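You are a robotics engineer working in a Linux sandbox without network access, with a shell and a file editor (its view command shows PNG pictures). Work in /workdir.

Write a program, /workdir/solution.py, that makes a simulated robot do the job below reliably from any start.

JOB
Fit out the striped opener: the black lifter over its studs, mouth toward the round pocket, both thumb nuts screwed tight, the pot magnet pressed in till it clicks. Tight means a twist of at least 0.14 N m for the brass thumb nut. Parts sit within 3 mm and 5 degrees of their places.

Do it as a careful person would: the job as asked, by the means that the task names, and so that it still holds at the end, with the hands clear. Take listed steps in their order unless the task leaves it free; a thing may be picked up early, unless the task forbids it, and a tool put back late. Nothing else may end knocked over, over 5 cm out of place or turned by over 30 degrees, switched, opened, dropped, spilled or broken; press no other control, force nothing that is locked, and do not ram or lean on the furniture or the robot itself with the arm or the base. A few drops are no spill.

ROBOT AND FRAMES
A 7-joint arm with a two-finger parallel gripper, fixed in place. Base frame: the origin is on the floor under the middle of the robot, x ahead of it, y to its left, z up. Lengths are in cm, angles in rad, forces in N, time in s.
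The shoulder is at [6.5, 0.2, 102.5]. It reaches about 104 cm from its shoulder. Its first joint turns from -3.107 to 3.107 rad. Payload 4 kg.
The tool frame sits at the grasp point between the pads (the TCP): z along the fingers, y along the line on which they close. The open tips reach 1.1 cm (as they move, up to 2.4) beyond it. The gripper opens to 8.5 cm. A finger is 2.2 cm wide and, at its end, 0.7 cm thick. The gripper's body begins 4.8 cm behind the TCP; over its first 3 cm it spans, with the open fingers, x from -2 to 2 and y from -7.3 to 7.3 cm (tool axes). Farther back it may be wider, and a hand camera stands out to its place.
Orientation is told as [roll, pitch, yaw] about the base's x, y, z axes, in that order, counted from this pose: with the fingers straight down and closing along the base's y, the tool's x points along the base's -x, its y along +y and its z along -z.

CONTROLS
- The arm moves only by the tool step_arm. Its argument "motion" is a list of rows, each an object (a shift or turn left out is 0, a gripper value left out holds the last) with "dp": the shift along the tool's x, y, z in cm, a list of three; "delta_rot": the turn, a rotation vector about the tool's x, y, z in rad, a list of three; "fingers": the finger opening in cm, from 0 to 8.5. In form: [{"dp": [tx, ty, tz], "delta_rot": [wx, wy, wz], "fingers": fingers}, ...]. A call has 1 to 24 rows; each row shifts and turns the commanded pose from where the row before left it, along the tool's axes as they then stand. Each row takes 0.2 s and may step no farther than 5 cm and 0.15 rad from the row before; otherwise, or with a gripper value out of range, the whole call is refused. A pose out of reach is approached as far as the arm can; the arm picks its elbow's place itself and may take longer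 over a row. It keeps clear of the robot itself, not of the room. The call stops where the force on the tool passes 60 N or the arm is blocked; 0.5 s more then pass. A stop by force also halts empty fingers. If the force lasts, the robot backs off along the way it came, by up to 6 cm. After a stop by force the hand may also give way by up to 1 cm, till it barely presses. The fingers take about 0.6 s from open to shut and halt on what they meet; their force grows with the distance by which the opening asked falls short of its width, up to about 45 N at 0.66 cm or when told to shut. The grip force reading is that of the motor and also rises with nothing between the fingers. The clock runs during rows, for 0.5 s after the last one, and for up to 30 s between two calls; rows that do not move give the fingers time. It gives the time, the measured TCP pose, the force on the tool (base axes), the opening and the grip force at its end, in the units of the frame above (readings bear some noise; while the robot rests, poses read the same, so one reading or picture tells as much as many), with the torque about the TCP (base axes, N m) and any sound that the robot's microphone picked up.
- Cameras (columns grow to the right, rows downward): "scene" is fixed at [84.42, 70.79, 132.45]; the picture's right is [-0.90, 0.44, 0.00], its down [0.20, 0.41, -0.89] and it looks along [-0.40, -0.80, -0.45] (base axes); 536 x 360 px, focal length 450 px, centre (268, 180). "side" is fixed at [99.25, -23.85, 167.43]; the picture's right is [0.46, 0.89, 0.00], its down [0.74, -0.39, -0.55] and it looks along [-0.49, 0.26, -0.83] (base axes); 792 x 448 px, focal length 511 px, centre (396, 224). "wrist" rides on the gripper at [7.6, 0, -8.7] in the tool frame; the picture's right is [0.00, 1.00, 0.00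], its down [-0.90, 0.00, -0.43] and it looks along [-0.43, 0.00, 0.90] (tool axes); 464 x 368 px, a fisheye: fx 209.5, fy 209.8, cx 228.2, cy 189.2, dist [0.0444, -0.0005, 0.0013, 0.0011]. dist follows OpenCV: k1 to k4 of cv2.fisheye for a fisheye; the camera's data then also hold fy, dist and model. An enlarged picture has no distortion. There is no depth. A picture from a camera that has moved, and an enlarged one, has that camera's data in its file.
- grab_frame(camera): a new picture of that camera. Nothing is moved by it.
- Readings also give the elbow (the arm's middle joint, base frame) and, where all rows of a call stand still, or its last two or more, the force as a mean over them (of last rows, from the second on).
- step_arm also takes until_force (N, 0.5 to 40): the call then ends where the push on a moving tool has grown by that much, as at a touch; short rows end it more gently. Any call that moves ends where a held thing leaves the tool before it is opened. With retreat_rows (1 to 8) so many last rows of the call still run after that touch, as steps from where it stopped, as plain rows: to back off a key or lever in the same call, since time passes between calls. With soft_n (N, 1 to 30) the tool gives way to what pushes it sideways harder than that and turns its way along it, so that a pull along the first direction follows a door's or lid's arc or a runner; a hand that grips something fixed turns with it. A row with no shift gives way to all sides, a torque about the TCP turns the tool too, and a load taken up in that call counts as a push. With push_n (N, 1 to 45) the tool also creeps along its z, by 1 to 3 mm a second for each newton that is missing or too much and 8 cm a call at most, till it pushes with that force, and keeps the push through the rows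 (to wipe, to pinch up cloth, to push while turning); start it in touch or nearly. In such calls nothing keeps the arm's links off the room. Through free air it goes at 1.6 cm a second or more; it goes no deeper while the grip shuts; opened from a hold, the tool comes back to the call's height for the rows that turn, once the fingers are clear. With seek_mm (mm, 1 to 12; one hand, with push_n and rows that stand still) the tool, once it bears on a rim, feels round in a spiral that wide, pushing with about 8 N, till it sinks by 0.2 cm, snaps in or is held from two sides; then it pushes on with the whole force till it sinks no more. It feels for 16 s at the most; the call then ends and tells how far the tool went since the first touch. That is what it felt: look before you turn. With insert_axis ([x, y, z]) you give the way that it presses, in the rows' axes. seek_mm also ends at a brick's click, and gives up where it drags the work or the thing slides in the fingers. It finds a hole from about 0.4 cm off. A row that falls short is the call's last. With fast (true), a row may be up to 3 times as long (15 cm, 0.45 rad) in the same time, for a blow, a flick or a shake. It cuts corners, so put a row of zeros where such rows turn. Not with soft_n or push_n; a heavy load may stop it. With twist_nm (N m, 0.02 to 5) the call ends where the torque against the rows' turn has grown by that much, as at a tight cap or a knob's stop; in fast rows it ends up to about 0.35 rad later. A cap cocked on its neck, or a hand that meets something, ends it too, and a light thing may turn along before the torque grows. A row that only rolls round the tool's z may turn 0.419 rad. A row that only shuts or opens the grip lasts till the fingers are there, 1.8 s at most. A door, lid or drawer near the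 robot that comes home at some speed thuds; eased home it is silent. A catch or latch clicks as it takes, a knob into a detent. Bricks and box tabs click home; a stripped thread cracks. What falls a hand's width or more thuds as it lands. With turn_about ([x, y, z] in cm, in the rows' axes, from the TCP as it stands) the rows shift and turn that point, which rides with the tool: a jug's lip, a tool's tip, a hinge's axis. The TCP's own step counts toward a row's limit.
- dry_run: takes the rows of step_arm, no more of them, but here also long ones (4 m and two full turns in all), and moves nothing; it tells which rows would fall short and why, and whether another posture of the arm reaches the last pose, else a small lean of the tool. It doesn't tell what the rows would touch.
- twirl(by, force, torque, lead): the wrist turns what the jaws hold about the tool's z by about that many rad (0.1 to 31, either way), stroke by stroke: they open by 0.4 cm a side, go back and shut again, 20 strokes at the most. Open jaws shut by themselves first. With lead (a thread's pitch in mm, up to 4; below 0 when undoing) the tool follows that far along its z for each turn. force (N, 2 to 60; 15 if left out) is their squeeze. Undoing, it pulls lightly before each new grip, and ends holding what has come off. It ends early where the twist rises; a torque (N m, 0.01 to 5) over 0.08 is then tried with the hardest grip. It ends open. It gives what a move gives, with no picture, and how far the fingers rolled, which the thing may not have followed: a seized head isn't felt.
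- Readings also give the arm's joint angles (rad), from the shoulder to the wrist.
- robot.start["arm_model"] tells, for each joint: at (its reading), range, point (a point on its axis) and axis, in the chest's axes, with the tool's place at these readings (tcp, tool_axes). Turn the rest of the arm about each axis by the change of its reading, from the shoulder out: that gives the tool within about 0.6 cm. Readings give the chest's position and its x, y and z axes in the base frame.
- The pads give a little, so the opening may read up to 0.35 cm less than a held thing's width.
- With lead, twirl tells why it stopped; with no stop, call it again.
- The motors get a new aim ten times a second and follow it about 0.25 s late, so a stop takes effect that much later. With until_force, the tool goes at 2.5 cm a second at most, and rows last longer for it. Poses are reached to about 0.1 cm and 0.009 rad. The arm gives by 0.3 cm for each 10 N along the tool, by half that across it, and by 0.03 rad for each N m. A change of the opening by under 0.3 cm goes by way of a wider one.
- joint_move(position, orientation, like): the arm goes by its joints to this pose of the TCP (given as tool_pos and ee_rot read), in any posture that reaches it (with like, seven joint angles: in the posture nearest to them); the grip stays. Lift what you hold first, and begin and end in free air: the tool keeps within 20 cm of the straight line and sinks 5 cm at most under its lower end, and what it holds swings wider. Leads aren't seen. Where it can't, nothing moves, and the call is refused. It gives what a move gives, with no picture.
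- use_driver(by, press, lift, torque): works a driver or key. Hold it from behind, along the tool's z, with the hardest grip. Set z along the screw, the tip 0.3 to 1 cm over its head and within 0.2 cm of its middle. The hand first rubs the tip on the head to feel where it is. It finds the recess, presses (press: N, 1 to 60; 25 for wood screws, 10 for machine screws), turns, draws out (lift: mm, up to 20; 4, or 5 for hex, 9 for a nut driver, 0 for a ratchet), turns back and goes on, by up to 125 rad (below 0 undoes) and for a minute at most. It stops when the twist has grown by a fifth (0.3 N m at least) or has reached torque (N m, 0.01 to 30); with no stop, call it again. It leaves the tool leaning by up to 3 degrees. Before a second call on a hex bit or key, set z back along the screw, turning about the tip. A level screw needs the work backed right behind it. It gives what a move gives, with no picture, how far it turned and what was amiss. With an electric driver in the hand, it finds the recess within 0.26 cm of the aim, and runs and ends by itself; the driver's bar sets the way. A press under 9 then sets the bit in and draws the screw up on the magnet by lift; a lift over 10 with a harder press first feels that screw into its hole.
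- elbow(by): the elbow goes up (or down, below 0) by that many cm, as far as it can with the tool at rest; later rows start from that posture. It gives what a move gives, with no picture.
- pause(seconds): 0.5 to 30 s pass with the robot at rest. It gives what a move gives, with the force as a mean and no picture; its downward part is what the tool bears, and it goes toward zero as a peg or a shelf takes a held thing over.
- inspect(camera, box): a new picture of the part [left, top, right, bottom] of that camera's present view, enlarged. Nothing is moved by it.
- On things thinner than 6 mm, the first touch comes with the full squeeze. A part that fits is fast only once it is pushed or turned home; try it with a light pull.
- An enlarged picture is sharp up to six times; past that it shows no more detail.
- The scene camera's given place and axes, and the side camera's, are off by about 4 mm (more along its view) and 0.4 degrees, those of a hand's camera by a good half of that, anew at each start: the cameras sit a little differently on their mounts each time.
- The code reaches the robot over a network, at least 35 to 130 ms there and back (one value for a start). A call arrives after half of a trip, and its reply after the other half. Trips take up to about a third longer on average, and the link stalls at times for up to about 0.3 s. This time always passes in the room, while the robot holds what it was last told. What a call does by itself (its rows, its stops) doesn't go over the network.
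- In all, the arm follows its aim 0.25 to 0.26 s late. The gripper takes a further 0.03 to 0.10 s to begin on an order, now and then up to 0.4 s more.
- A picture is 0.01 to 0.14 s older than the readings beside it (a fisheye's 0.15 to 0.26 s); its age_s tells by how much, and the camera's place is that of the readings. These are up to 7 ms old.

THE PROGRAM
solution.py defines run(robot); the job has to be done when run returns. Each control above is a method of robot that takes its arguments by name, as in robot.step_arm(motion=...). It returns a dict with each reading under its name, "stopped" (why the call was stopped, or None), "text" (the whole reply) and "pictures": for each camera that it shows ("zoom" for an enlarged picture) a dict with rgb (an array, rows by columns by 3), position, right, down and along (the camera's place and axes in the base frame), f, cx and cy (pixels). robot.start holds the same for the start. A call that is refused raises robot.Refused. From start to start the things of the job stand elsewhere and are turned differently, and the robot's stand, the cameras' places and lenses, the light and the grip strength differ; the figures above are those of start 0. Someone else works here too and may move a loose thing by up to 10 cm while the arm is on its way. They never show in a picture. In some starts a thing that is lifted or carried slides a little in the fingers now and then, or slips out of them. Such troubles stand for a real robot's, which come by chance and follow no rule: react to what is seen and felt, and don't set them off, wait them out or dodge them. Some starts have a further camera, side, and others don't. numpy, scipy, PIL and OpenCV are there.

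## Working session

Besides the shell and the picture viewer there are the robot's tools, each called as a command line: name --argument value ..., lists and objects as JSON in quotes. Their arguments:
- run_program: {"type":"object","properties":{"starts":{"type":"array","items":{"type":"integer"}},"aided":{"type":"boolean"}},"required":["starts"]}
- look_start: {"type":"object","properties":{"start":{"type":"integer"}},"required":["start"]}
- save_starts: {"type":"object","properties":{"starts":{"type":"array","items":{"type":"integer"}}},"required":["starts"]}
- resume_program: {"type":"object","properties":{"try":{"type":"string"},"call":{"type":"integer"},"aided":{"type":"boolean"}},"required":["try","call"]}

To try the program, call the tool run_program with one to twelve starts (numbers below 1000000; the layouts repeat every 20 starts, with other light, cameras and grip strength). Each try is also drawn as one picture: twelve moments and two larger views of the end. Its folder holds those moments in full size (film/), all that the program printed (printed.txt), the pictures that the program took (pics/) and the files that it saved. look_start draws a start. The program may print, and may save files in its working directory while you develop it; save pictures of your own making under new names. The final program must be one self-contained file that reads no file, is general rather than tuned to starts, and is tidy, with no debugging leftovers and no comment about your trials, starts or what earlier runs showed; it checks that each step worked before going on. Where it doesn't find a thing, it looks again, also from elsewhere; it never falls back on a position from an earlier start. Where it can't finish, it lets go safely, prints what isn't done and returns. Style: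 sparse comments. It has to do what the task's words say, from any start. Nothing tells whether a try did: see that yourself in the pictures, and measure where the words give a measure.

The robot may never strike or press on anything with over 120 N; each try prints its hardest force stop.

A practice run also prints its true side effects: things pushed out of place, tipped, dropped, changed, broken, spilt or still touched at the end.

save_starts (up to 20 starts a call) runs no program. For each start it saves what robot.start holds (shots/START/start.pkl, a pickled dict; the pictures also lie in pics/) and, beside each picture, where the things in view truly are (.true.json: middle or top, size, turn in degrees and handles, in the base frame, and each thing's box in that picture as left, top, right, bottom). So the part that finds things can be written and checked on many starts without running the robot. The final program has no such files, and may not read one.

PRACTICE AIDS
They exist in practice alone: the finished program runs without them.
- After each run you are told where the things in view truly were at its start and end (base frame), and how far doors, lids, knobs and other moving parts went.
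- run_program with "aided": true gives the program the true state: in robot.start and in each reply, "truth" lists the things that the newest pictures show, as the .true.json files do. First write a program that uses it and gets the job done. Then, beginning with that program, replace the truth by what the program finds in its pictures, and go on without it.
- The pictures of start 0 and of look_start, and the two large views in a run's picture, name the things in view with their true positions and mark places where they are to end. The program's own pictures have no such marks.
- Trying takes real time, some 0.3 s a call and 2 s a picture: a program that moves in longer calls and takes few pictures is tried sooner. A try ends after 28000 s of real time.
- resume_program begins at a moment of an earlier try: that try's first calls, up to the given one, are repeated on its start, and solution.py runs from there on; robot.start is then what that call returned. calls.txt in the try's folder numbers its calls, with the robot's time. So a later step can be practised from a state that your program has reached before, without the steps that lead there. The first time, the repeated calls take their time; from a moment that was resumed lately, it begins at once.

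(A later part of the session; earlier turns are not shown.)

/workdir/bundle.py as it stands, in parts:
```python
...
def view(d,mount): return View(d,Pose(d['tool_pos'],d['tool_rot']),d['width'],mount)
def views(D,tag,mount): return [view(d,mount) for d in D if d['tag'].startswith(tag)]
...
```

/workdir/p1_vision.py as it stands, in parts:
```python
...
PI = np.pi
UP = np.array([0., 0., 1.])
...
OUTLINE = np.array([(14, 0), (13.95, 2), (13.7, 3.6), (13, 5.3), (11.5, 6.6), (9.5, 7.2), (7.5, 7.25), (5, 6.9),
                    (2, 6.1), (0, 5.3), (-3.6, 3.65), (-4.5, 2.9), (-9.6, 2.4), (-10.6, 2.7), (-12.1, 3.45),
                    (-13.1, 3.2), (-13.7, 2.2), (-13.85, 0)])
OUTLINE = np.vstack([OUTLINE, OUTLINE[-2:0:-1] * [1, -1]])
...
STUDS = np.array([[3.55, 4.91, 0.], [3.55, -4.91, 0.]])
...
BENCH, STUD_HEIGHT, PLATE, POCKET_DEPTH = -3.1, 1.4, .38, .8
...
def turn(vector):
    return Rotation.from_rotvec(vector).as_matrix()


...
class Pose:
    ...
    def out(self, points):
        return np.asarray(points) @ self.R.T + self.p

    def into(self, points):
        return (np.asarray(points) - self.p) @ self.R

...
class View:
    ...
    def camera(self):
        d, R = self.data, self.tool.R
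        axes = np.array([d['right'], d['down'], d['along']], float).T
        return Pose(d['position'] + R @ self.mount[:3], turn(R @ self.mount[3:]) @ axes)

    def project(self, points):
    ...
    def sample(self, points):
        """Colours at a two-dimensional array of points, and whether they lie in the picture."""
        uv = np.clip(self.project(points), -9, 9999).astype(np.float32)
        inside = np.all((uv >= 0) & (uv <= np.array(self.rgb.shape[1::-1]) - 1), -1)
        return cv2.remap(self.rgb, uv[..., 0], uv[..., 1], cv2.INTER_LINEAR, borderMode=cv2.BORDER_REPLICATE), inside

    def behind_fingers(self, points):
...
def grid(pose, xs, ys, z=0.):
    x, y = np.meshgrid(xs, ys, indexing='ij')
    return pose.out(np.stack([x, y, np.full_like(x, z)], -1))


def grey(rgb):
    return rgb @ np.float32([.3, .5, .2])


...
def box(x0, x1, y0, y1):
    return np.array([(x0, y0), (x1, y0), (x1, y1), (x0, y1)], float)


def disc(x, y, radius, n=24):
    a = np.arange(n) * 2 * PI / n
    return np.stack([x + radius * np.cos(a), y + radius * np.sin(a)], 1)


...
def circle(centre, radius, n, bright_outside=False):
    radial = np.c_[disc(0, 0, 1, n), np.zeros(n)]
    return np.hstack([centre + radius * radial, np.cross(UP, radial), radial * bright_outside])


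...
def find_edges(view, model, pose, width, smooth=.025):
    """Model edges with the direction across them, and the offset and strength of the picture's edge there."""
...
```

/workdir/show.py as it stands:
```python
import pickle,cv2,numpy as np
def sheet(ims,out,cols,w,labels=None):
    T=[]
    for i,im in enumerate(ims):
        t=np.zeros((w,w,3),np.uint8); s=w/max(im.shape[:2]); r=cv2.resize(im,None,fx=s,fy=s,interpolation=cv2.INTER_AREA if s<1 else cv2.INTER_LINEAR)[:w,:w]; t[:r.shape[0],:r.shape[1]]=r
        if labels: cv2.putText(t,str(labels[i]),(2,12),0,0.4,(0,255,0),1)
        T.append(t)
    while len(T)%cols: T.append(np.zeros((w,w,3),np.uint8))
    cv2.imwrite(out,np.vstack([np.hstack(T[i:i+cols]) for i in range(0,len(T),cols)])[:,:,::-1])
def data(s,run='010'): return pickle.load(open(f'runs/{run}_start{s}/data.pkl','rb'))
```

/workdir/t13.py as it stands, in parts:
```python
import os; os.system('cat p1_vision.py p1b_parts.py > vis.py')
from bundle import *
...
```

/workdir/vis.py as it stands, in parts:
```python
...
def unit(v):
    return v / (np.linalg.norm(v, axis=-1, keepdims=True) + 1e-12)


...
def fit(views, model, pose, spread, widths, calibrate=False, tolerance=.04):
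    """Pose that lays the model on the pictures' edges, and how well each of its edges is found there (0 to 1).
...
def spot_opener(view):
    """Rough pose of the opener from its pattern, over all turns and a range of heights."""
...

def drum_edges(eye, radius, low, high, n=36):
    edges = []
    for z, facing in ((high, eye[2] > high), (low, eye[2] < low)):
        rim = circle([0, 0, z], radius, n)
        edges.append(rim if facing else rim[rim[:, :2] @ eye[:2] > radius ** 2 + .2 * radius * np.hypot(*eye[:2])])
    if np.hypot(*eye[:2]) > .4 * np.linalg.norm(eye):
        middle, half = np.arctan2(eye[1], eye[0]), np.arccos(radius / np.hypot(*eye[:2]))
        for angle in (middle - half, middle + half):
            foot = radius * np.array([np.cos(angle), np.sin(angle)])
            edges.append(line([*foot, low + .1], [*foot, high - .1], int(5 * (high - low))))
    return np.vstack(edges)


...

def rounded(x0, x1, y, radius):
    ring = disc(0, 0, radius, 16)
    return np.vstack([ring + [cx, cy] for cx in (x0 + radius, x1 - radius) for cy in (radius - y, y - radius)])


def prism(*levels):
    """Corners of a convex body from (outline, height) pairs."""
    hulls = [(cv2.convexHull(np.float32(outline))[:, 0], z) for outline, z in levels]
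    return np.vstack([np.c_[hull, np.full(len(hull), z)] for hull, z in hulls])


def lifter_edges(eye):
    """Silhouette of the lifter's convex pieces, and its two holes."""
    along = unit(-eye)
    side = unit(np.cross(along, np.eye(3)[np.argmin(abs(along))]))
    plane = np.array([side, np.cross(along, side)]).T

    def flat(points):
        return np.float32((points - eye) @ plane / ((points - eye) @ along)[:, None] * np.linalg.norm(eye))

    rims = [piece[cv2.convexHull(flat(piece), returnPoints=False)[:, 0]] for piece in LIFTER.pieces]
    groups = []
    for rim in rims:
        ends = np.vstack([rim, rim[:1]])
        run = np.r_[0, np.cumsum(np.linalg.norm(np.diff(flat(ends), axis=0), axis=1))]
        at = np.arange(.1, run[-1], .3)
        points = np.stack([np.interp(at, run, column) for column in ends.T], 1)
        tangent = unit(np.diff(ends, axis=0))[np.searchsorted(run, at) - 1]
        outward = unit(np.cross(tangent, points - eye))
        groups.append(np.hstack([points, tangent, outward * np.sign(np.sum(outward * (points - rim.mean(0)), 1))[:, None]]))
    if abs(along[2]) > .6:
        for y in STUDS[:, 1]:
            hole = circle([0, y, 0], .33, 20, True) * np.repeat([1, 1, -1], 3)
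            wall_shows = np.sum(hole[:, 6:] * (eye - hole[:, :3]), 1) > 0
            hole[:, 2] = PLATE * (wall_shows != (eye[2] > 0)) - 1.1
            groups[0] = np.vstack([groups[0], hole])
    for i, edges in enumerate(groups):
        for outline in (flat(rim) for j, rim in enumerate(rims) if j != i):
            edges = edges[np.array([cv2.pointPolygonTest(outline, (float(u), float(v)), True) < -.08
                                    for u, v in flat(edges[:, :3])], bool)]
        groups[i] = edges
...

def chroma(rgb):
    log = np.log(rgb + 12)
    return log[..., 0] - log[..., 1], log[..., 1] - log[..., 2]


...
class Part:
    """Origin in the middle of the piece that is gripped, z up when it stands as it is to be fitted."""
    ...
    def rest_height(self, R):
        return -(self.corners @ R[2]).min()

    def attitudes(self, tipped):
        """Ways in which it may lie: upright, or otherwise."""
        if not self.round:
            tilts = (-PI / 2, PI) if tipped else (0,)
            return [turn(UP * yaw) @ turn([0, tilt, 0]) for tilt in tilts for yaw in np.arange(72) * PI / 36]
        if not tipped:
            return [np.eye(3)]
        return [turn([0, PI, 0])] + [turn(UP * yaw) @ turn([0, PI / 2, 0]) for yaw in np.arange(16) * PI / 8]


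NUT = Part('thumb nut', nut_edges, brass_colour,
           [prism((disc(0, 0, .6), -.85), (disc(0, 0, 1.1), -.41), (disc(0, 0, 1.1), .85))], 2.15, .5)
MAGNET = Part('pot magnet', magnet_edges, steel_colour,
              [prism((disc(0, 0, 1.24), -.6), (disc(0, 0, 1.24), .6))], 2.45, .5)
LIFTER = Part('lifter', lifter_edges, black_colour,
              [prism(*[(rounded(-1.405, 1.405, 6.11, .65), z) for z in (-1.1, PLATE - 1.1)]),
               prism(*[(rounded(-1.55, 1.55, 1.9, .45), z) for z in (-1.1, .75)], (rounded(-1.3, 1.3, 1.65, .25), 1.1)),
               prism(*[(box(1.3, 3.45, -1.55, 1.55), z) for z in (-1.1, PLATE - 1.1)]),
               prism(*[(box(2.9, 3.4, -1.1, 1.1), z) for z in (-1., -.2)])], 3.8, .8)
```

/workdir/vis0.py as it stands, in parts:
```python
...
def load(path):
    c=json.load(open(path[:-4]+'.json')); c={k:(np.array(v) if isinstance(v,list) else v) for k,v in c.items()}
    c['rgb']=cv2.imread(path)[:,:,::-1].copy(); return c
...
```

```bash
cd /workdir && python3 - <<'E'
s=open('p1b_parts.py').read()
a=s.index("LIFTER = Part(")
s=s[:a]+'''LIFTER = Part('lifter', lifter_edges, black_colour,
              [prism(*[(rounded(-1.405, 1.405, 6.11, .72), z) for z in (-1.1, PLATE - 1.1)]),
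               prism(*[(rounded(-1.55 + k, 1.55 - k, 1.87 - k, .42 - k), z)
                       for k, z in ((.15, -1.1), (0, -.3), (0, .8), (.25, 1.1))]),
               prism(*[(box(1.3, 3.35, -1.58, 1.58), z) for z in (-1.1, PLATE - 1.1)]),
               prism(*[(box(2.9, 3.3, -1.17, 1.17), z) for z in (-1., -.3)])], 3.8, .8)


class Bench:
    """Height map of the jig, the opener and the given (part, pose) pairs. Tools lie behind the track."""
    PIXEL, CORNER, SHAPE = .1, np.array([-70., -30.]), (1250, 800)
    FIXED = [(box(-16.4, 16.5, -8.9, 8.9), -1.9), (OUTLINE, 0.), (box(-20, 45, 21.5, 50), 12.)]
    for s in (1, -1):
        FIXED += [(box(-2.3, 11.4, s * 7.2, s * 8.6), -.3), (box(s * 13.5, s * 15.4, -2.5, 2.5), -.3),
                  (disc(-7.4, s * 3.05, .6), -.3), (disc(*STUDS[0, :2] * [1, s], .35), STUD_HEIGHT)]

    def __init__(self, opener, things=()):
        self.opener, self.maps = opener, {0: np.full(self.SHAPE, BENCH, np.float32)}
        pieces = [opener.into(pose.out(piece)) for part, pose in things for piece in part.pieces]
        bodies = self.FIXED + [(cv2.convexHull(np.float32(piece[:, :2]))[:, 0], piece[:, 2].max()) for piece in pieces]
        for outline, top in sorted(bodies, key=lambda body: body[1]):
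            cv2.fillPoly(self.maps[0], [np.int32(np.round((outline - self.CORNER) / self.PIXEL))[:, ::-1]], float(top))

    def height(self, points, margin=0.):
        """Height of the highest thing within margin of each point."""
        n = int(round(margin / self.PIXEL))
        if n not in self.maps:
            self.maps[n] = cv2.dilate(self.maps[0], cv2.getStructuringElement(cv2.MORPH_ELLIPSE, (2 * n + 1,) * 2))
        cell = np.clip(np.round((self.opener.into(points)[..., :2] - self.CORNER) / self.PIXEL), 0, np.subtract(self.SHAPE, 1))
        return self.maps[n][cell[..., 0].astype(int), cell[..., 1].astype(int)] + self.opener.p[2]

    def crowding(self, points):
        """Above 10 where the points would run into something, 0 where they are well clear."""
        return sum(weight * np.clip((self.height(points, margin) + .1 - points[:, 2]).max() / .3, 0, 1)
                   for margin, weight in ((0, 20), (.2, 3), (.4, 1.5), (.7, .5)))


def edge_maps(rgb, pixel):
    """For 16 directions: how clearly the picture brightens that way, and how clearly it changes at all."""
    layers = [np.log(grey(rgb) + 25), *chroma(rgb)]
    slopes = np.array([np.gradient(cv2.GaussianBlur(layer, (0, 0), .8)) for layer in layers])
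    signed, free = [], []
    for angle in np.arange(16) * PI / 8:
        along = slopes[:, 0] * np.cos(angle) + slopes[:, 1] * np.sin(angle)
        aside = abs(slopes[:, 1] * np.cos(angle) - slopes[:, 0] * np.sin(angle))
        for maps, strength in ((signed, along[0] - .7 * aside[0]), (free, (abs(along) - .7 * aside).max(0))):
            maps.append(cv2.dilate(np.float32(np.tanh(np.maximum(strength, 0) / .06)), np.ones((2, 2))))
    return np.array([free, signed])


def spot(view, bench, part, area, tipped=False):
    """(score, pose) for what looks like the part within area (x0, x1, y0, y1 in the opener's frame)."""
    opener, found = bench.opener, []
    pixel = .1 if part.round else .2
    pad = int(part.radius / pixel) + 2
    for level, limits in ((BENCH, (-50, 35, -14, 23)), (-1.9, (-17, 17, -9.5, 9.5)), (0., (-16, 16, -9, 9))):
        low, high = np.maximum(area[::2], limits[::2]), np.minimum(area[1::2], limits[1::2])
        if (high - low).min() < .3:
            continue
        xs, ys = (np.arange(a - pad * pixel, b + pad * pixel, pixel) for a, b in zip(low, high))
        inner, last_z = np.s_[pad:len(xs) - pad, pad:len(ys) - pad], None
        for R in part.attitudes(False) + (part.attitudes(True) if tipped else []):
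            edges = part.edges(R.T @ UP * 60)
            offsets, centre_z = edges[:, :3] @ R.T, level + part.rest_height(R)
            z = round(centre_z + np.median(offsets[:, 2]), 1)
            if last_z is None or abs(z - last_z) > .25:
                points, last_z = grid(opener, xs, ys, z), z
                rgb, inside = view.sample(points)
                shows = np.float32(inside & ~view.behind_fingers(points))
                maps, colour = edge_maps(rgb, pixel) * shows, np.float32(part.colour(rgb) * shows)
                ground = bench.height(points[inner]) - opener.p[2]
                borne = cv2.dilate(np.uint8(abs(ground - level) < .5), np.ones((pad, pad))) > 0
                borne &= ground < level + (.5 if part.round else 2)
            across = np.where(edges[:, 6:].any(1, keepdims=True), edges[:, 6:] @ R.T, np.cross(edges[:, 3:6] @ R.T, UP))
            bins = np.round(np.arctan2(across[:, 1], across[:, 0]) * 8 / PI).astype(int) % 16
            cells = np.round(offsets[:, :2] / pixel).astype(int) + pad
            rows, columns = ground.shape
            shape = sum(maps[int(signed), b, i:i + rows, j:j + columns]
                        for signed, b, (i, j) in zip(edges[:, 6:].any(1), bins, cells)) / len(cells)
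            inward = pad + np.round((cells[::4] - pad) * .6).astype(int)
            tone = sum(colour[i:i + rows, j:j + columns] for i, j in inward) / len(inward)
            score = shape * np.sqrt(tone) * borne
            for i, j in np.argwhere((score > .25) & (score == maximum_filter(score, 15))):
                found.append((float(score[i, j]), opener @ Pose([xs[i + pad], ys[j + pad], centre_z], R)))
    return sorted(found, key=lambda hit: -hit[0])


def distinct(hits, gap):
    """The best hit of each place."""
    kept = []
    for hit in sorted(hits, key=lambda hit: -hit[0]):
        if all(np.hypot(*(hit[1].p - other[1].p)[:2]) > gap for other in kept):
            kept.append(hit)
    return kept
'''
open('p1b_parts.py','w').write(s)
E
cat > t14.py <<'E'
import os; os.system('cat p1_vision.py p1b_parts.py > vis.py')
from bundle import *
from vis import *
C=pickle.load(open('cal2.pkl','rb'))
N={'black lifter':LIFTER,'brass thumb nut':NUT,'pot magnet':MAGNET}
for s in C:
    D=data(s); m,p,R=C[s]; o=Pose(p,R); B=Bench(o); V=views(D,'survey',m)
    T={(t['name'],tuple(t['centre'])):t for v in V for t in v.data['truth'] if t['name'] in N}
    for n,part in N.items():
        t0=time.time(); H=[]
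        for v in V:
            c=o.into(v.camera.p); H+=spot(v,B,part,(c[0]-19,c[0]+19,-14,23),tipped=len(sys.argv)>1)
        H=distinct(H,2 if part.round else 5)
        tr=[np.array(t['centre']) for t in T.values() if t['name']==n]
        print(s,n,'%.1fs'%(time.time()-t0),[('%.2f'%sc,'OK %.1f'%min(np.linalg.norm(h.p-c) for c in tr) if min(np.linalg.norm((h.p-c)[:2]) for c in tr)<1.5 else o.into(h.p).round(0).tolist()) for sc,h in H[:5]])
E
python3 t14.py; python3 t14.py t
```

```text
0 black lifter 5.5s [('0.80', 'OK 0.8'), ('0.67', [-25.0, 14.0, -2.0]), ('0.67', [27.0, 14.0, -2.0]), ('0.67', [3.0, 14.0, -2.0]), ('0.66', [-17.0, 14.0, -2.0])]
0 brass thumb nut 1.4s [('0.98', 'OK 0.2'), ('0.97', 'OK 1.5')]
0 pot magnet 1.0s [('0.97', 'OK 0.2'), ('0.69', [32.0, 14.0, -3.0]), ('0.66', [10.0, 0.0, 1.0]), ('0.59', [-30.0, 14.0, -3.0]), ('0.59', [9.0, 14.0, -2.0])]
1 black lifter 5.0s [('0.85', 'OK 1.1'), ('0.68', [-17.0, 14.0, -2.0]), ('0.67', [-26.0, 14.0, -2.0]), ('0.67', [3.0, 14.0, -2.0]), ('0.67', [24.0, 14.0, -2.0])]
1 brass thumb nut 1.2s [('0.97', 'OK 0.2'), ('0.97', 'OK 0.2')]
1 pot magnet 1.3s [('0.96', 'OK 0.1'), ('0.77', [10.0, 0.0, 1.0]), ('0.72', [32.0, 14.0, -2.0]), ('0.60', [-33.0, 14.0, -3.0]), ('0.59', [30.0, 14.0, -2.0])]
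3 black lifter 5.4s [('0.75', 'OK 1.0'), ('0.69', [-26.0, 14.0, -2.0]), ('0.66', [-17.0, 14.0, -2.0]), ('0.65', [3.0, 14.0, -2.0]), ('0.65', [13.0, 14.0, -2.0])]
3 brass thumb nut 1.0s [('0.97', 'OK 0.1'), ('0.97', 'OK 0.1')]
3 pot magnet 0.8s [('0.96', 'OK 0.1'), ('0.75', [10.0, 0.0, 1.0]), ('0.70', [32.0, 14.0, -2.0]), ('0.61', [-33.0, 14.0, -3.0]), ('0.60', [-30.0, 14.0, -3.0])]
7 black lifter 4.8s [('0.79', 'OK 1.1'), ('0.68', [3.0, 14.0, -2.0]), ('0.68', [-17.0, 14.0, -2.0]), ('0.67', [-24.0, 14.0, -2.0]), ('0.67', [24.0, 14.0, -2.0])]
7 brass thumb nut 1.5s [('0.99', 'OK 1.5')]
7 pot magnet 1.1s [('0.87', 'OK 0.2'), ('0.79', [10.0, 0.0, 1.0]), ('0.70', [32.0, 14.0, -3.0]), ('0.62', [-30.0, 14.0, -3.0]), ('0.61', [-33.0, 14.0, -3.0])]
9 black lifter 5.5s [('0.69', [24.0, 14.0, -2.0]), ('0.67', [3.0, 14.0, -2.0]), ('0.67', [-25.0, 14.0, -2.0]), ('0.67', [-17.0, 14.0, -2.0]), ('0.66', [13.0, 14.0, -2.0])]
9 brass thumb nut 0.9s [('0.99', 'OK 0.1'), ('0.96', 'OK 0.1'), ('0.47', [16.0, -1.0, 1.0])]
9 pot magnet 0.9s [('0.89', 'OK 0.1'), ('0.71', [32.0, 14.0, -3.0]), ('0.69', [10.0, 0.0, 1.0]), ('0.64', [27.0, 14.0, -2.0]), ('0.61', [27.0, 10.0, -2.0])]
11 black lifter 4.8s [('0.80', 'OK 0.8'), ('0.68', [-26.0, 14.0, -2.0]), ('0.67', [3.0, 14.0, -2.0]), ('0.67', [-17.0, 14.0, -2.0]), ('0.65', [24.0, 14.0, -2.0])]
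11 brass thumb nut 1.0s [('0.99', 'OK 0.1'), ('0.99', 'OK 0.1')]
11 pot magnet 0.9s [('0.88', 'OK 0.1'), ('0.71', [32.0, 14.0, -2.0]), ('0.68', [10.0, 0.0, 1.0]), ('0.61', [7.0, 14.0, -3.0]), ('0.60', [-33.0, 14.0, -2.0])]
0 black lifter 14.8s [('0.89', [26.0, 13.0, -2.0]), ('0.88', [5.0, 13.0, -2.0]), ('0.85', [-8.0, 13.0, -2.0]), ('0.85', [-29.0, 13.0, -2.0]), ('0.83', [-20.0, 13.0, -2.0])]
0 brass thumb nut 2.4s [('0.98', 'OK 0.2'), ('0.97', 'OK 1.5'), ('0.37', [-19.0, -1.0, -2.0])]
0 pot magnet 3.8s [('0.98', 'OK 0.3'), ('0.97', [-17.0, -2.0, -3.0]), ('0.88', [32.0, 13.0, -2.0]), ('0.86', [-15.0, 13.0, -2.0]), ('0.85', [8.0, 13.0, -2.0])]
1 black lifter 14.5s [('0.90', [26.0, 13.0, -2.0]), ('0.88', [9.0, 13.0, -2.0]), ('0.88', [-29.0, 13.0, -2.0]), ('0.85', 'OK 1.1'), ('0.84', [-3.0, 13.0, -2.0])]
1 brass thumb nut 1.8s [('0.97', 'OK 0.2'), ('0.97', 'OK 0.2')]
1 pot magnet 4.0s [('0.96', 'OK 0.1'), ('0.88', [32.0, 14.0, -2.0]), ('0.87', [30.0, 13.0, -2.0]), ('0.87', [8.0, 13.0, -2.0]), ('0.87', [27.0, 13.0, -2.0])]
3 black lifter 14.3s [('0.89', [26.0, 13.0, -2.0]), ('0.88', [5.0, 13.0, -2.0]), ('0.88', [-29.0, 13.0, -2.0]), ('0.84', [-22.0, 13.0, -2.0]), ('0.84', [-8.0, 13.0, -2.0])]
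3 brass thumb nut 1.6s [('0.97', 'OK 0.1'), ('0.97', 'OK 0.1'), ('0.71', [1.0, -8.0, 1.0])]
3 pot magnet 3.0s [('0.98', 'OK 0.1'), ('0.88', [32.0, 14.0, -2.0]), ('0.86', [9.0, 13.0, -2.0]), ('0.85', [-13.0, 20.0, -2.0]), ('0.85', [27.0, 13.0, -2.0])]
7 black lifter 13.5s [('0.89', [26.0, 13.0, -2.0]), ('0.88', [9.0, 13.0, -2.0]), ('0.88', [-29.0, 13.0, -2.0]), ('0.87', [-8.0, 13.0, -2.0]), ('0.84', [-22.0, 13.0, -2.0])]
7 brass thumb nut 1.8s [('0.99', 'OK 1.5')]
7 pot magnet 3.6s [('0.88', [32.0, 13.0, -2.0]), ('0.87', 'OK 0.2'), ('0.86', [8.0, 13.0, -2.0]), ('0.86', [-15.0, 13.0, -2.0]), ('0.86', [6.0, 13.0, -2.0])]
9 black lifter 15.5s [('0.89', [10.0, 13.0, -2.0]), ('0.86', [-29.0, 13.0, -2.0]), ('0.84', [1.0, 13.0, -2.0]), ('0.83', [-23.0, 13.0, -2.0]), ('0.82', [26.0, 13.0, -2.0])]
9 brass thumb nut 1.9s [('0.99', 'OK 0.1'), ('0.96', 'OK 0.1'), ('0.77', [15.0, -1.0, 1.0])]
9 pot magnet 3.5s [('0.94', [27.0, 13.0, -2.0]), ('0.91', 'OK 0.3'), ('0.86', [32.0, 14.0, -2.0]), ('0.86', [9.0, 13.0, -2.0]), ('0.86', [6.0, 13.0, -2.0])]
11 black lifter 15.3s [('0.89', [26.0, 13.0, -2.0]), ('0.88', [5.0, 13.0, -2.0]), ('0.87', [-29.0, 13.0, -2.0]), ('0.84', [-2.0, 13.0, -2.0]), ('0.84', [-22.0, 13.0, -2.0])]
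11 brass thumb nut 1.9s [('0.99', 'OK 0.1'), ('0.99', 'OK 0.1')]
11 pot magnet 3.4s [('0.89', 'OK 0.2'), ('0.87', [32.0, 14.0, -2.0]), ('0.86', [9.0, 13.0, -2.0]), ('0.86', [27.0, 13.0, -2.0]), ('0.85', [6.0, 13.0, -2.0])]
```

```bash
cd /workdir && python3 - <<'E'
s=open('p1b_parts.py').read()
a=s.index("def edge_maps"); b=s.index("def spot(")
s=s[:a]+'''def edge_maps(rgb, longest):
    """For 16 directions: how clearly the picture changes that way, and how clearly it brightens.

    Lines along the bench that are longer than longest pixels don't count."""
    layers = [np.log(grey(rgb) + 25), *chroma(rgb)]
    slopes = np.array([np.gradient(cv2.GaussianBlur(layer, (0, 0), .8)) for layer in layers])
    signed, free = [], []
    for k, angle in enumerate(np.arange(16) * PI / 8):
        along = slopes[:, 0] * np.cos(angle) + slopes[:, 1] * np.sin(angle)
        aside = abs(slopes[:, 1] * np.cos(angle) - slopes[:, 0] * np.sin(angle))
        bar = np.ones((longest, 1) if 2 <= k % 8 <= 6 else (1, longest))
        for maps, strength in ((signed, along[0] - .7 * aside[0]), (free, (abs(along) - .7 * aside).max(0))):
            edge = cv2.dilate(np.float32(np.tanh(np.maximum(strength, 0) / .06)), np.ones((2, 2)))
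            maps.append(edge - .8 * cv2.morphologyEx(edge, cv2.MORPH_OPEN, bar))
    return np.array([free, signed])


'''+s[b:]
s=s.replace("edge_maps(rgb, pixel) * shows","edge_maps(rgb, 2 * pad + 15) * shows")
open('p1b_parts.py','w').write(s)
E
python3 t14.py | grep -v nut; python3 t14.py t | grep -v nut
cat > t15.py <<'E'
from bundle import *
from vis import *
import vis
def calib(D):
    mount=np.zeros(6)
    v=views(D,'first',mount); s,o=vis.spot_opener(v[0])
    o,s1=fit(v,opener_edges,o,[1,1,2,1e-4,1e-4,.1],[.6,.6,.4,.3])
    o,s2=fit(views(D,'cal',mount),opener_edges,o,[1,1,2,1e-4,1e-4,.1],[.6,.5,.4,.3,.2,.1,.1],True)
    print(s,s1.mean(),s2.mean(),o.p,mount)
    return mount,o.p,o.R
if __name__=='__main__':
  C={s:calib(data(s,'012')) for s in (3,4,17)}; pickle.dump(C,open('cal12.pkl','wb'))
  for s in C:
    D=data(s,'012'); m,p,R=C[s]; o=Pose(p,R); B=Bench(o)
    for v in views(D,'mid',m):
        c=o.into(v.camera.p); t=v.data['truth']
        H=distinct(spot(v,B,MAGNET,(c[0]-13,c[0]+13,c[1]-13,c[1]+13),True),2)
        print(s,t['tilt'],[('%.2f'%sc,'OK %.1f t%d'%(np.linalg.norm(h.p-t['centre']),np.degrees(h.tilt)) if np.linalg.norm((h.p-t['centre'])[:2])<1.5 else o.into(h.p).round(0).tolist()) for sc,h in H[:4]])
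E
python3 t15.py
```

```text
0 black lifter 5.3s [('0.80', 'OK 0.8'), ('0.29', [27.0, 15.0, -2.0]), ('0.27', [18.0, -4.0, -2.0]), ('0.26', [5.0, 6.0, -1.0]), ('0.26', [-17.0, 14.0, -2.0])]
0 pot magnet 1.2s [('0.94', 'OK 0.2'), ('0.63', [10.0, 0.0, 1.0]), ('0.57', [23.0, 1.0, -3.0]), ('0.49', [23.0, 7.0, -2.0]), ('0.46', [19.0, -2.0, -3.0])]
1 black lifter 5.1s [('0.85', 'OK 1.1'), ('0.32', [7.0, 7.0, -1.0]), ('0.31', [19.0, 0.0, -2.0]), ('0.29', [27.0, 14.0, -2.0]), ('0.27', [-5.0, -13.0, -2.0])]
1 pot magnet 1.1s [('0.95', 'OK 0.1'), ('0.75', [10.0, 0.0, 1.0]), ('0.48', [22.0, -1.0, -2.0]), ('0.47', [32.0, -1.0, -3.0]), ('0.45', [27.0, -4.0, -2.0])]
3 black lifter 5.0s [('0.75', 'OK 1.0'), ('0.29', [-26.0, 14.0, -2.0]), ('0.28', [19.0, -1.0, -2.0]), ('0.28', [5.0, 6.0, -1.0]), ('0.26', [15.0, 3.0, 1.0])]
3 pot magnet 0.9s [('0.95', 'OK 0.1'), ('0.72', [10.0, 0.0, 1.0]), ('0.53', [27.0, -0.0, -2.0]), ('0.48', [21.0, -0.0, -2.0]), ('0.48', [30.0, 4.0, -2.0])]
7 black lifter 5.5s [('0.79', 'OK 1.1'), ('0.32', [27.0, 15.0, -2.0]), ('0.31', [5.0, 6.0, -1.0]), ('0.29', [23.0, 12.0, -2.0]), ('0.28', [-17.0, 14.0, -2.0])]
7 pot magnet 1.0s [('0.81', 'OK 0.2'), ('0.76', [10.0, 0.0, 1.0]), ('0.52', [23.0, 4.0, -3.0]), ('0.50', [24.0, 9.0, -3.0]), ('0.47', [28.0, -0.0, -3.0])]
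9 black lifter 5.1s [('0.61', 'OK 1.0'), ('0.40', [27.0, 13.0, -2.0]), ('0.33', [33.0, 14.0, -2.0]), ('0.27', [3.0, 14.0, -2.0]), ('0.27', [18.0, 15.0, -2.0])]
9 pot magnet 1.1s [('0.88', 'OK 0.1'), ('0.67', [10.0, 0.0, 1.0]), ('0.57', [27.0, 10.0, -2.0]), ('0.49', [25.0, 4.0, -2.0]), ('0.42', [32.0, 14.0, -3.0])]
11 black lifter 5.6s [('0.80', 'OK 0.8'), ('0.27', [19.0, 3.0, -2.0]), ('0.26', [-1.0, -14.0, -2.0]), ('0.26', [-27.0, 14.0, -2.0]), ('0.26', [28.0, 14.0, -2.0])]
11 pot magnet 1.0s [('0.82', 'OK 0.1'), ('0.66', [10.0, 0.0, 1.0]), ('0.55', [24.0, -1.0, -3.0]), ('0.48', [26.0, -7.0, -3.0]), ('0.47', [20.0, 2.0, -2.0])]
0 black lifter 16.0s [('0.80', 'OK 0.8'), ('0.44', [27.0, 14.0, -2.0]), ('0.37', [4.0, 6.0, -0.0]), ('0.36', [-37.0, 13.0, -2.0]), ('0.36', [-9.0, 14.0, -2.0])]
0 pot magnet 3.1s [('0.94', 'OK 0.2'), ('0.90', [-17.0, -2.0, -3.0]), ('0.71', [10.0, 0.0, 1.0]), ('0.66', [22.0, 4.0, -2.0]), ('0.64', [23.0, 2.0, -2.0])]
1 black lifter 15.9s [('0.85', 'OK 1.1'), ('0.51', [-22.0, 5.0, -2.0]), ('0.47', [27.0, 14.0, -2.0]), ('0.45', [4.0, 6.0, -0.0]), ('0.43', [-25.0, 14.0, -2.0])]
1 pot magnet 2.9s [('0.95', 'OK 0.1'), ('0.83', [10.0, 0.0, 1.0]), ('0.73', [26.0, -3.0, -2.0]), ('0.72', [14.0, -14.0, -2.0]), ('0.64', [-2.0, 1.0, 1.0])]
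3 black lifter 15.6s [('0.75', 'OK 1.0'), ('0.43', [26.0, 13.0, -2.0]), ('0.40', [4.0, 6.0, -0.0]), ('0.39', [-19.0, -0.0, -2.0]), ('0.37', [-9.0, 14.0, -2.0])]
3 pot magnet 3.2s [('0.95', 'OK 0.1'), ('0.74', [10.0, 0.0, 1.0]), ('0.65', [27.0, 0.0, -2.0]), ('0.60', [21.0, -0.0, -2.0]), ('0.59', [30.0, 4.0, -2.0])]
7 black lifter 13.2s [('0.79', 'OK 1.1'), ('0.44', [27.0, 14.0, -2.0]), ('0.41', [4.0, 6.0, -0.0]), ('0.39', [5.0, -4.0, 2.0]), ('0.38', [-1.0, 21.0, -2.0])]
7 pot magnet 2.9s [('0.81', 'OK 0.2'), ('0.80', [10.0, 0.0, 1.0]), ('0.69', [25.0, 6.0, -2.0]), ('0.63', [27.0, -1.0, -2.0]), ('0.62', [23.0, 4.0, -2.0])]
9 black lifter 12.6s [('0.67', [24.0, 12.0, -2.0]), ('0.57', [17.0, 14.0, -2.0]), ('0.52', [31.0, 13.0, -2.0]), ('0.37', [25.0, 6.0, -2.0]), ('0.36', [-1.0, 21.0, -2.0])]
9 pot magnet 2.6s [('0.89', 'OK 0.3'), ('0.72', [10.0, 0.0, 1.0]), ('0.61', [27.0, 13.0, -2.0]), ('0.58', [25.0, 4.0, -3.0]), ('0.58', [27.0, 9.0, -2.0])]
11 black lifter 15.3s [('0.80', 'OK 0.8'), ('0.43', [26.0, 13.0, -2.0]), ('0.39', [-0.0, -13.0, -2.0]), ('0.35', [-22.0, 13.0, -2.0]), ('0.35', [-1.0, 21.0, -2.0])]
11 pot magnet 3.7s [('0.82', 'OK 0.1'), ('0.68', [10.0, 0.0, 1.0]), ('0.61', [22.0, -1.0, -2.0]), ('0.60', [26.0, -7.0, -3.0]), ('0.59', [25.0, -1.0, -2.0])]
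0.8806976848120489 0.34063947355020147 0.8126608241123967 [54.56   3.615 86.141] [ 0.076  0.219  0.068  0.002  0.003 -0.001]
0.9002533182665019 0.3995123898839301 0.7968373842598934 [49.514  8.605 86.171] [-0.169  0.011  0.194  0.003  0.     0.003]
0.8832243115135399 0.35152700449185215 0.8337208299487722 [59.511  8.656 86.145] [-0.088  0.028 -0.333  0.001  0.001 -0.004]
3 0 [('0.60', [-27.0, 9.0, -2.0]), ('0.31', [-27.0, -1.0, -2.0]), ('0.30', [-25.0, 10.0, -2.0])]
3 0 [('0.94', 'OK 0.2 t0'), ('0.52', [-26.0, 9.0, -2.0]), ('0.50', [-19.0, -14.0, -2.0]), ('0.41', [-13.0, -14.0, -2.0])]
3 0 [('0.93', 'OK 0.1 t0'), ('0.59', [-26.0, 9.0, -2.0]), ('0.51', [-19.0, -14.0, -2.0]), ('0.44', [-14.0, -14.0, -2.0])]
3 90 [('0.69', 'OK 0.1 t90'), ('0.57', [-26.0, 9.0, -2.0]), ('0.46', [-14.0, -14.0, -2.0]), ('0.45', [-19.0, -14.0, -2.0])]
3 90 [('0.66', 'OK 0.1 t90'), ('0.47', [-18.0, -14.0, -2.0]), ('0.43', [-13.0, -14.0, -2.0]), ('0.41', [-26.0, 8.0, -2.0])]
4 180 [('0.75', 'OK 0.2 t179'), ('0.54', [-27.0, -1.0, -2.0]), ('0.46', [-24.0, 9.0, -2.0]), ('0.46', [-26.0, -3.0, -2.0])]
4 90 [('0.56', 'OK 0.7 t90'), ('0.54', [-26.0, -3.0, -2.0]), ('0.49', [-26.0, -1.0, -2.0]), ('0.35', [-18.0, 20.0, -2.0])]
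4 0 [('0.89', 'OK 0.2 t0'), ('0.54', [-26.0, -3.0, -2.0]), ('0.50', [-28.0, -2.0, -2.0]), ('0.30', [-32.0, 14.0, -2.0])]
4 0 [('0.88', 'OK 0.1 t0'), ('0.53', [-26.0, -3.0, -3.0]), ('0.49', [-27.0, -1.0, -2.0]), ('0.35', [-28.0, -3.0, -2.0])]
4 90 [('0.56', 'OK 0.3 t90'), ('0.54', [-26.0, -3.0, -3.0]), ('0.48', [-28.0, -2.0, -2.0]), ('0.29', [-32.0, 14.0, -2.0])]
17 0 [('0.94', 'OK 0.2 t0'), ('0.41', [-26.0, 0.0, -2.0]), ('0.40', [-27.0, 3.0, -2.0]), ('0.39', [-25.0, 17.0, -2.0])]
17 90 [('0.77', 'OK 1.2 t90'), ('0.48', [-25.0, 0.0, -2.0]), ('0.43', [-22.0, 13.0, -2.0]), ('0.42', [-30.0, -0.0, -2.0])]
17 90 [('0.64', 'OK 0.5 t90'), ('0.51', [-25.0, -1.0, -2.0]), ('0.33', [-23.0, 4.0, -2.0]), ('0.33', [-33.0, 14.0, -2.0])]
17 90 [('0.71', 'OK 0.9 t0'), ('0.47', [-31.0, -3.0, -3.0]), ('0.46', [-24.0, -1.0, -2.0]), ('0.43', [-28.0, -4.0, -2.0])]
17 90 [('0.64', 'OK 1.1 t90'), ('0.54', [-29.0, -3.0, -2.0]), ('0.49', [-25.0, -2.0, -2.0]), ('0.48', [-31.0, -2.0, -2.0])]
```

```bash
cd /workdir && python3 - <<'E'
s=open('p1b_parts.py').read()
a=s.index("    def attitudes"); b=s.index("NUT = Part(")
s=s[:a]+'''    def attitudes(self, tipped):
        """Ways in which it may lie: upright, and with tipped also the others."""
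        if self.round:
            ways = [(0, 1), (PI, 1), (PI / 2, 16), (.7, 8), (PI - .7, 8)]
        else:
            ways = [(0, 72), (PI, 72), (-PI / 2, 72)]
        return [turn(UP * 2 * PI * k / n) @ turn([0, tilt, 0]) for tilt, n in ways[:None if tipped else 1] for k in range(n)]


'''+s[b:]
s=s.replace("for R in part.attitudes(False) + (part.attitudes(True) if tipped else []):","for R in part.attitudes(tipped):")
s+='''

def best_fit(views, part, guesses):
    """The pose that explains the most edges, starting from each of the guesses, and the share of edges found."""
    def refine(poses, widths):
        fits = [fit(views, part.edges, pose, [.5] * 3 + [.3] * 3, widths) for pose in poses]
        return sorted(fits, key=lambda result: -np.sum(result[1] - .35))

    rough = refine(guesses, (.5, .3, .2, .12))
    pose, match = refine([pose for pose, _ in rough[:4]], (.2, .12, .08))[0]
    return pose, match.mean()
'''
open('p1b_parts.py','w').write(s)
E
cat > t16.py <<'E'
import os; os.system('cat p1_vision.py p1b_parts.py > vis.py')
from bundle import *
from vis import *
C=pickle.load(open('cal12.pkl','rb')); ims=[]
for s in C:
    D=data(s,'012'); m,p,R=C[s]; o=Pose(p,R); B=Bench(o)
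    for i,d in enumerate(D):
        if not d['tag'].startswith('top'): continue
        V=[view(e,m) for e in D[i:i+4]]; t=d['truth']; c=o.into(t['centre']); t0=time.time()
        H=spot(V[0],B,MAGNET,(c[0]-1.5,c[0]+1.5,c[1]-1.5,c[1]+1.5),True)
        up=spot(V[0],B,MAGNET,(c[0]-1.5,c[0]+1.5,c[1]-1.5,c[1]+1.5))
        su=best_fit([V[0],V[2]],MAGNET,[h for _,h in up[:4]]) if up else (o,0)
        if not H: print('none'); continue
        P,sc=best_fit(V,MAGNET,[h for _,h in H[:30]])
        print(s,t['tilt'],t['yaw'],len(H),'%.2f'%H[0][0],'| up %.2f t%d |'%(su[1],np.degrees(su[0].tilt)),P.p-t['centre'],'tilt %.1f'%np.degrees(P.tilt),'az %.0f'%np.degrees(np.arctan2(P.R[1,2],P.R[0,2])),'sc %.2f'%sc,'%.1fs'%(time.time()-t0))
        if t['tilt']:
          for v in V:
            im=v.data['rgb'].copy(); Q,_,off,w=find_edges(v,MAGNET.edges,P,.15)
            for u,of,ww in zip(v.project(Q),off,w): cv2.circle(im,tuple(np.int32(u.round())),2,(0,255,0) if abs(of)<.04 and ww>.5 else (255,0,0),-1)
            ims.append(im[80:-80,80:-80])
sheet(ims,'pics/a.png',8,200)
E
python3 t16.py
```

```text
3 0 -149.0 35 0.95 | up 0.89 t0 | [0.056 0.015 0.009] tilt 0.9 az 54 sc 0.86 1.9s
3 0 -149.0 34 0.94 | up 0.88 t0 | [0.062 0.003 0.03 ] tilt 0.6 az 68 sc 0.83 1.9s
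3 0 -155.0 35 0.94 | up 0.88 t0 | [ 0.074  0.076 -0.002] tilt 0.7 az 39 sc 0.85 1.8s
3 90 175.0 76 0.68 | up 0.29 t8 | [ 0.099 -0.021 -0.051] tilt 91.4 az 87 sc 0.61 1.9s
3 90 170.0 39 0.68 | up 0.24 t6 | [ 0.069 -0.032  0.023] tilt 89.7 az 82 sc 0.60 2.0s
4 180 119.0 51 0.83 | up 0.46 t7 | [-0.02   0.021  0.101] tilt 172.7 az 18 sc 0.61 1.8s
4 90 56.0 47 0.63 | up 0.18 t15 | [ 0.068 -0.036  0.027] tilt 91.3 az 147 sc 0.54 1.7s
4 0 -7.0 50 0.93 | up 0.85 t0 | [0.067 0.026 0.088] tilt 0.4 az 58 sc 0.78 1.7s
4 0 -7.0 55 0.88 | up 0.88 t0 | [0.048 0.028 0.082] tilt 0.2 az 172 sc 0.80 1.8s
4 90 2.0 47 0.67 | up 0.22 t8 | [ 0.027  0.041 -0.002] tilt 90.9 az 92 sc 0.63 1.8s
17 0 11.0 42 0.95 | up 0.79 t2 | [0.036 0.121 0.11 ] tilt 0.6 az 50 sc 0.73 1.8s
17 90 -123.0 42 0.64 | up 0.19 t5 | [ 0.023  0.11  -0.101] tilt 92.9 az -33 sc 0.52 2.0s
17 90 -117.0 42 0.72 | up 0.26 t51 | [0.031 0.162 0.196] tilt 92.0 az -29 sc 0.51 1.8s
17 90 84.0 60 0.78 | up 0.25 t25 | [-0.014  0.113 -0.18 ] tilt 93.8 az -5 sc 0.53 1.9s
17 90 87.0 47 0.74 | up 0.24 t5 | [-0.028 -0.433  0.447] tilt 93.3 az -2 sc 0.47 1.9s
```

View /workdir/pics/a.png

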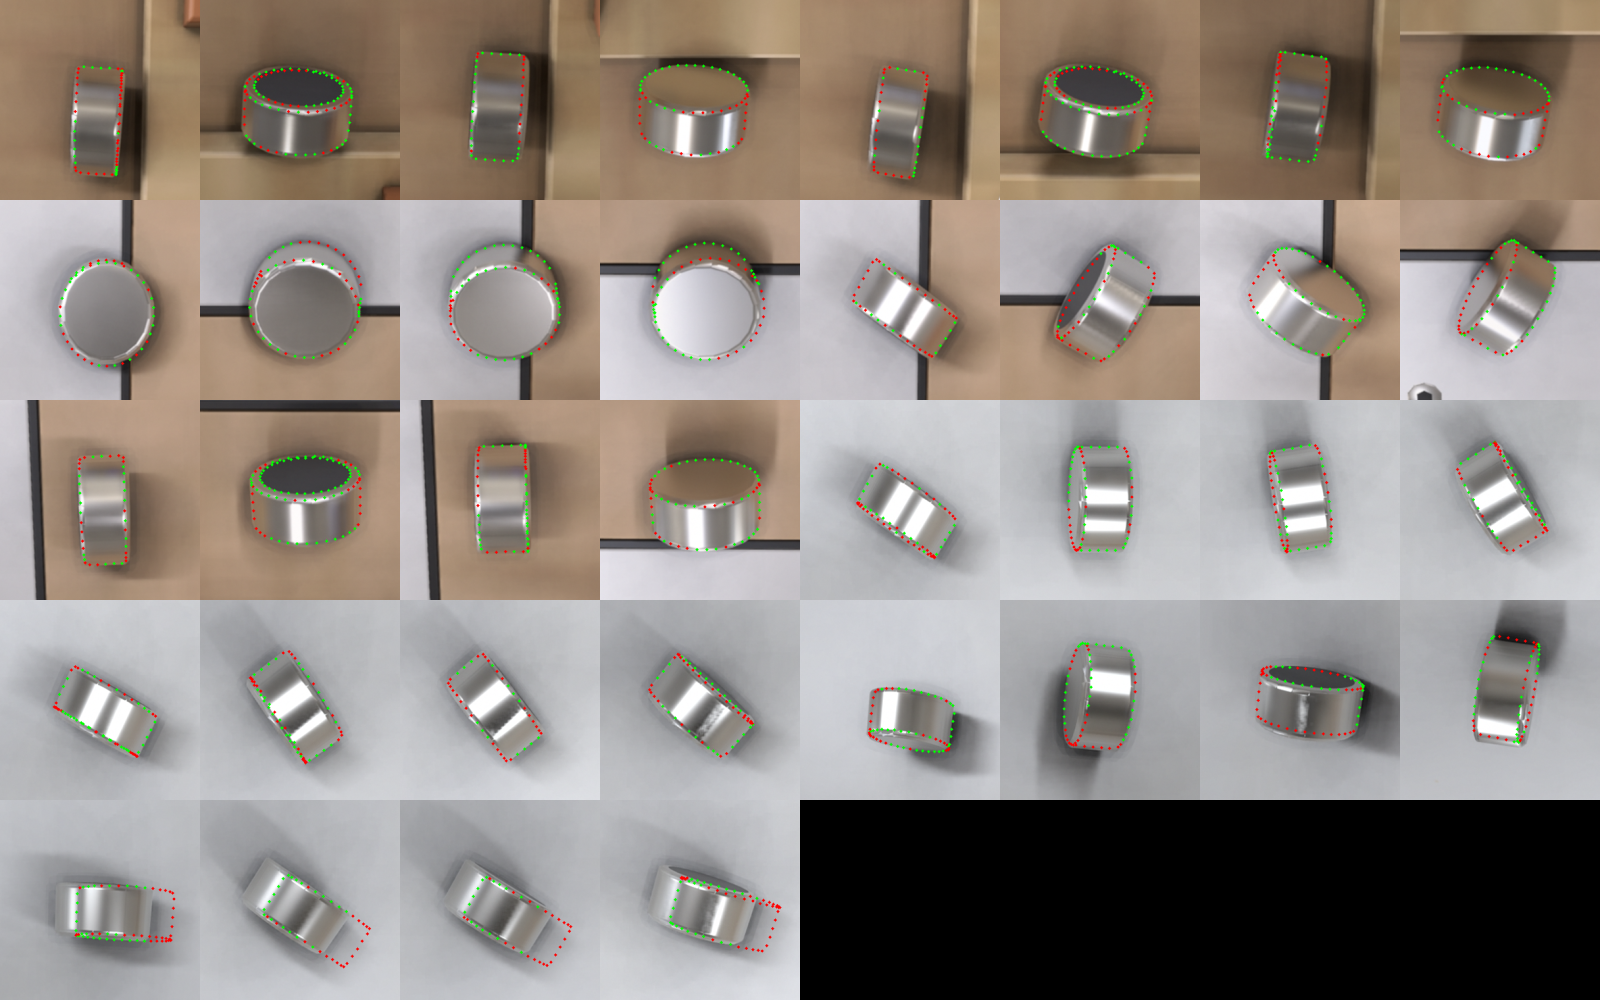

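```bash
cd /workdir && python3 - <<'E'
s=open('p1b_parts.py').read()
a=s.index("def drum_edges"); b=s.index("def chroma")
s=s[:a]+'''def rounded(x0, x1, y, radius):
    ring = disc(0, 0, radius, 16)
    return np.vstack([ring + [cx, cy] for cx in (x0 + radius, x1 - radius) for cy in (radius - y, y - radius)])


def prism(*levels):
    """Corners of a convex body from (outline, height) pairs."""
    hulls = [(cv2.convexHull(np.float32(outline))[:, 0], z) for outline, z in levels]
    return np.vstack([np.c_[hull, np.full(len(hull), z)] for hull, z in hulls])


def drum(*profile):
    return prism(*[(disc(0, 0, radius, 32), z) for radius, z in profile])


def silhouette(pieces, eye, spacing, dark=False):
    """Edges along the outline of convex pieces as seen from eye."""
    along = unit(-eye)
    side = unit(np.cross(along, np.eye(3)[np.argmin(abs(along))]))
    plane = np.array([side, np.cross(along, side)]).T

    def flat(points):
        return np.float32((points - eye) @ plane / ((points - eye) @ along)[:, None] * np.linalg.norm(eye))

    rims = [piece[cv2.convexHull(flat(piece), returnPoints=False)[:, 0]] for piece in pieces]
    groups = []
    for rim in rims:
        ends = np.vstack([rim, rim[:1]])
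        run = np.r_[0, np.cumsum(np.linalg.norm(np.diff(flat(ends), axis=0), axis=1))]
        at = np.arange(spacing / 2, run[-1], spacing)
        points = np.stack([np.interp(at, run, column) for column in ends.T], 1)
        tangent = unit(np.diff(ends, axis=0))[np.searchsorted(run, at) - 1]
        across = unit(np.cross(tangent, points - eye))
        edges = np.hstack([points, tangent, dark * across * np.sign(np.sum(across * (points - rim.mean(0)), 1))[:, None]])
        for outline in (flat(other) for other in rims if other is not rim):
            edges = edges[np.array([cv2.pointPolygonTest(outline, (float(u), float(v)), True) < -.08
                                    for u, v in flat(edges[:, :3])], bool)]
        groups.append(edges)
    return np.vstack(groups)


def near_rim(eye, radius, z):
    """The part of an end's rim that lies inside the outline."""
    rim = circle([0, 0, z], radius, 30)
    return rim[rim[:, :2] @ eye[:2] > .3 * radius * np.linalg.norm(eye)]


def nut_edges(eye):
    edges, up = [silhouette(NUT.pieces, eye, .16)], unit(eye)[2]
    if up > .3:
        edges += [near_rim(eye, 1.05, .8), circle([0, 0, .85], .3, 24, True)]
    if up < -.3:
        edges += [near_rim(eye, 1.05, -.43), circle([0, 0, -.85], .3, 16, True), circle([0, 0, -.85], .6, 24)]
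    return np.vstack(edges)


def magnet_edges(eye):
    edges, up = [silhouette(MAGNET.pieces, eye, .16)], unit(eye)[2]
    if up > .15:
        edges.append(circle([0, 0, .62], 1.015, 40, True))
    if up < -.3:
        edges.append(near_rim(eye, 1.18, -.58))
    return np.vstack(edges)


def lifter_edges(eye):
    edges = [silhouette(LIFTER.pieces, eye, .3, dark=True)]
    for y in STUDS[:, 1] if abs(unit(eye)[2]) > .6 else ():
        hole = circle([0, y, 0], .33, 20, True) * np.repeat([1, 1, -1], 3)
        wall_shows = np.sum(hole[:, 6:] * (eye - hole[:, :3]), 1) > 0
        hole[:, 2] = PLATE * (wall_shows != (eye[2] > 0)) - 1.1
        edges.append(hole)
    return np.vstack(edges)


'''+s[b:]
a=s.index("NUT = Part("); b=s.index("LIFTER = Part(")
s=s[:a]+'''NUT = Part('thumb nut', nut_edges, brass_colour,
           [drum((1.03, -.45), (1.08, -.39), (1.08, .78), (1.03, .85)), drum((.6, -.85), (.6, -.45))], 2.15, .5)
MAGNET = Part('pot magnet', magnet_edges, steel_colour,
              [drum((1.14, -.6), (1.24, -.5), (1.24, .5), (1.14, .6))], 2.45, .5)
'''+s[b:]
open('p1b_parts.py','w').write(s)
E
python3 t16.py
cat > t17.py <<'E'
from bundle import *
from vis import *
C=pickle.load(open('cal12.pkl','rb')); G=[]
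for s in (3,4):
    D=data(s,'012'); m,p,R=C[s]; o=Pose(p,R); B=Bench(o)
    for i,d in enumerate(D):
        if not d['tag'].startswith('top'): continue
        V=[view(e,m) for e in D[i:i+4]]; t=d['truth']; c=o.into(t['centre'])
        H=spot(V[0],B,MAGNET,(c[0]-1.5,c[0]+1.5,c[1]-1.5,c[1]+1.5),True)
        G.append((V,best_fit(V,MAGNET,[h for _,h in H[:20]])[0]))
def sc(q):
    MAGNET.pieces=[drum((q[0]-q[1],-q[2]),(q[0],q[1]-q[2]),(q[0],q[3]-q[4]),(q[0]-q[4],q[3]))]
    def model(eye):
        edges, up = [silhouette(MAGNET.pieces, eye, .16)], unit(eye)[2]
        if up > .15: edges.append(circle([0, 0, q[5]], q[6], 40, True))
        if up < -.3: edges.append(near_rim(eye, q[7], -q[2]))
        return np.vstack(edges)
    return np.mean([fit(V,model,o,[.2]*3+[.05]*3,[.12,.08])[1].mean() for V,o in G])
q=np.array([1.24,.1,.6,.6,.1,.62,1.015,1.18]); b=sc(q)
for st in (.03,.015):
    for k in range(len(q)):
        for sg in (1,-1):
            while True:
                d=q.copy(); d[k]+=sg*st; c=sc(d)
                if c>b+5e-4: q,b=d,c
                else: break
    print(b,q)
E
python3 t17.py
```

```text
3 0 -149.0 34 0.94 | up 0.89 t1 | [0.054 0.019 0.023] tilt 1.2 az 14 sc 0.87 2.1s
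3 0 -149.0 34 0.93 | up 0.84 t2 | [0.063 0.009 0.055] tilt 0.8 az 9 sc 0.82 2.0s
3 0 -155.0 36 0.93 | up 0.89 t1 | [0.07  0.074 0.017] tilt 1.2 az 11 sc 0.85 2.0s
3 90 175.0 73 0.73 | up 0.28 t10 | [0.077 0.032 0.005] tilt 91.1 az 85 sc 0.72 2.0s
3 90 170.0 39 0.71 | up 0.26 t16 | [0.05  0.036 0.095] tilt 91.3 az 80 sc 0.72 1.8s
4 180 119.0 42 0.84 | up 0.50 t5 | [-0.042  0.032  0.005] tilt 175.6 az 8 sc 0.61 1.9s
4 90 56.0 54 0.69 | up 0.25 t24 | [ 0.014 -0.007  0.028] tilt 89.9 az 146 sc 0.65 1.8s
4 0 -7.0 48 0.93 | up 0.84 t1 | [0.057 0.018 0.091] tilt 1.6 az 44 sc 0.76 1.8s
4 0 -7.0 49 0.88 | up 0.86 t1 | [0.044 0.026 0.089] tilt 0.2 az 29 sc 0.78 1.9s
4 90 2.0 44 0.73 | up 0.21 t3 | [0.028 0.081 0.062] tilt 90.5 az 92 sc 0.68 1.7s
17 0 11.0 35 0.94 | up 0.76 t4 | [0.022 0.109 0.106] tilt 2.7 az 49 sc 0.71 2.2s
17 90 -123.0 37 0.70 | up 0.24 t49 | [ 0.067  0.086 -0.101] tilt 89.5 az -33 sc 0.55 2.3s
17 90 -117.0 37 0.74 | up 0.23 t44 | [-0.24  -0.321 -2.292] tilt 86.9 az 155 sc 0.42 2.1s
17 90 84.0 57 0.82 | up 0.25 t23 | [-0.     0.044 -0.016] tilt 90.1 az -6 sc 0.74 1.7s
17 90 87.0 38 0.78 | up 0.26 t18 | [0.055 0.118 0.079] tilt 90.9 az -3 sc 0.63 2.0s
0.747379281319289 [1.24  0.13  0.6   0.6   0.07  0.62  1.015 1.18 ]
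0.7499544938753548 [1.225 0.115 0.6   0.6   0.07  0.62  1.015 1.195]
```

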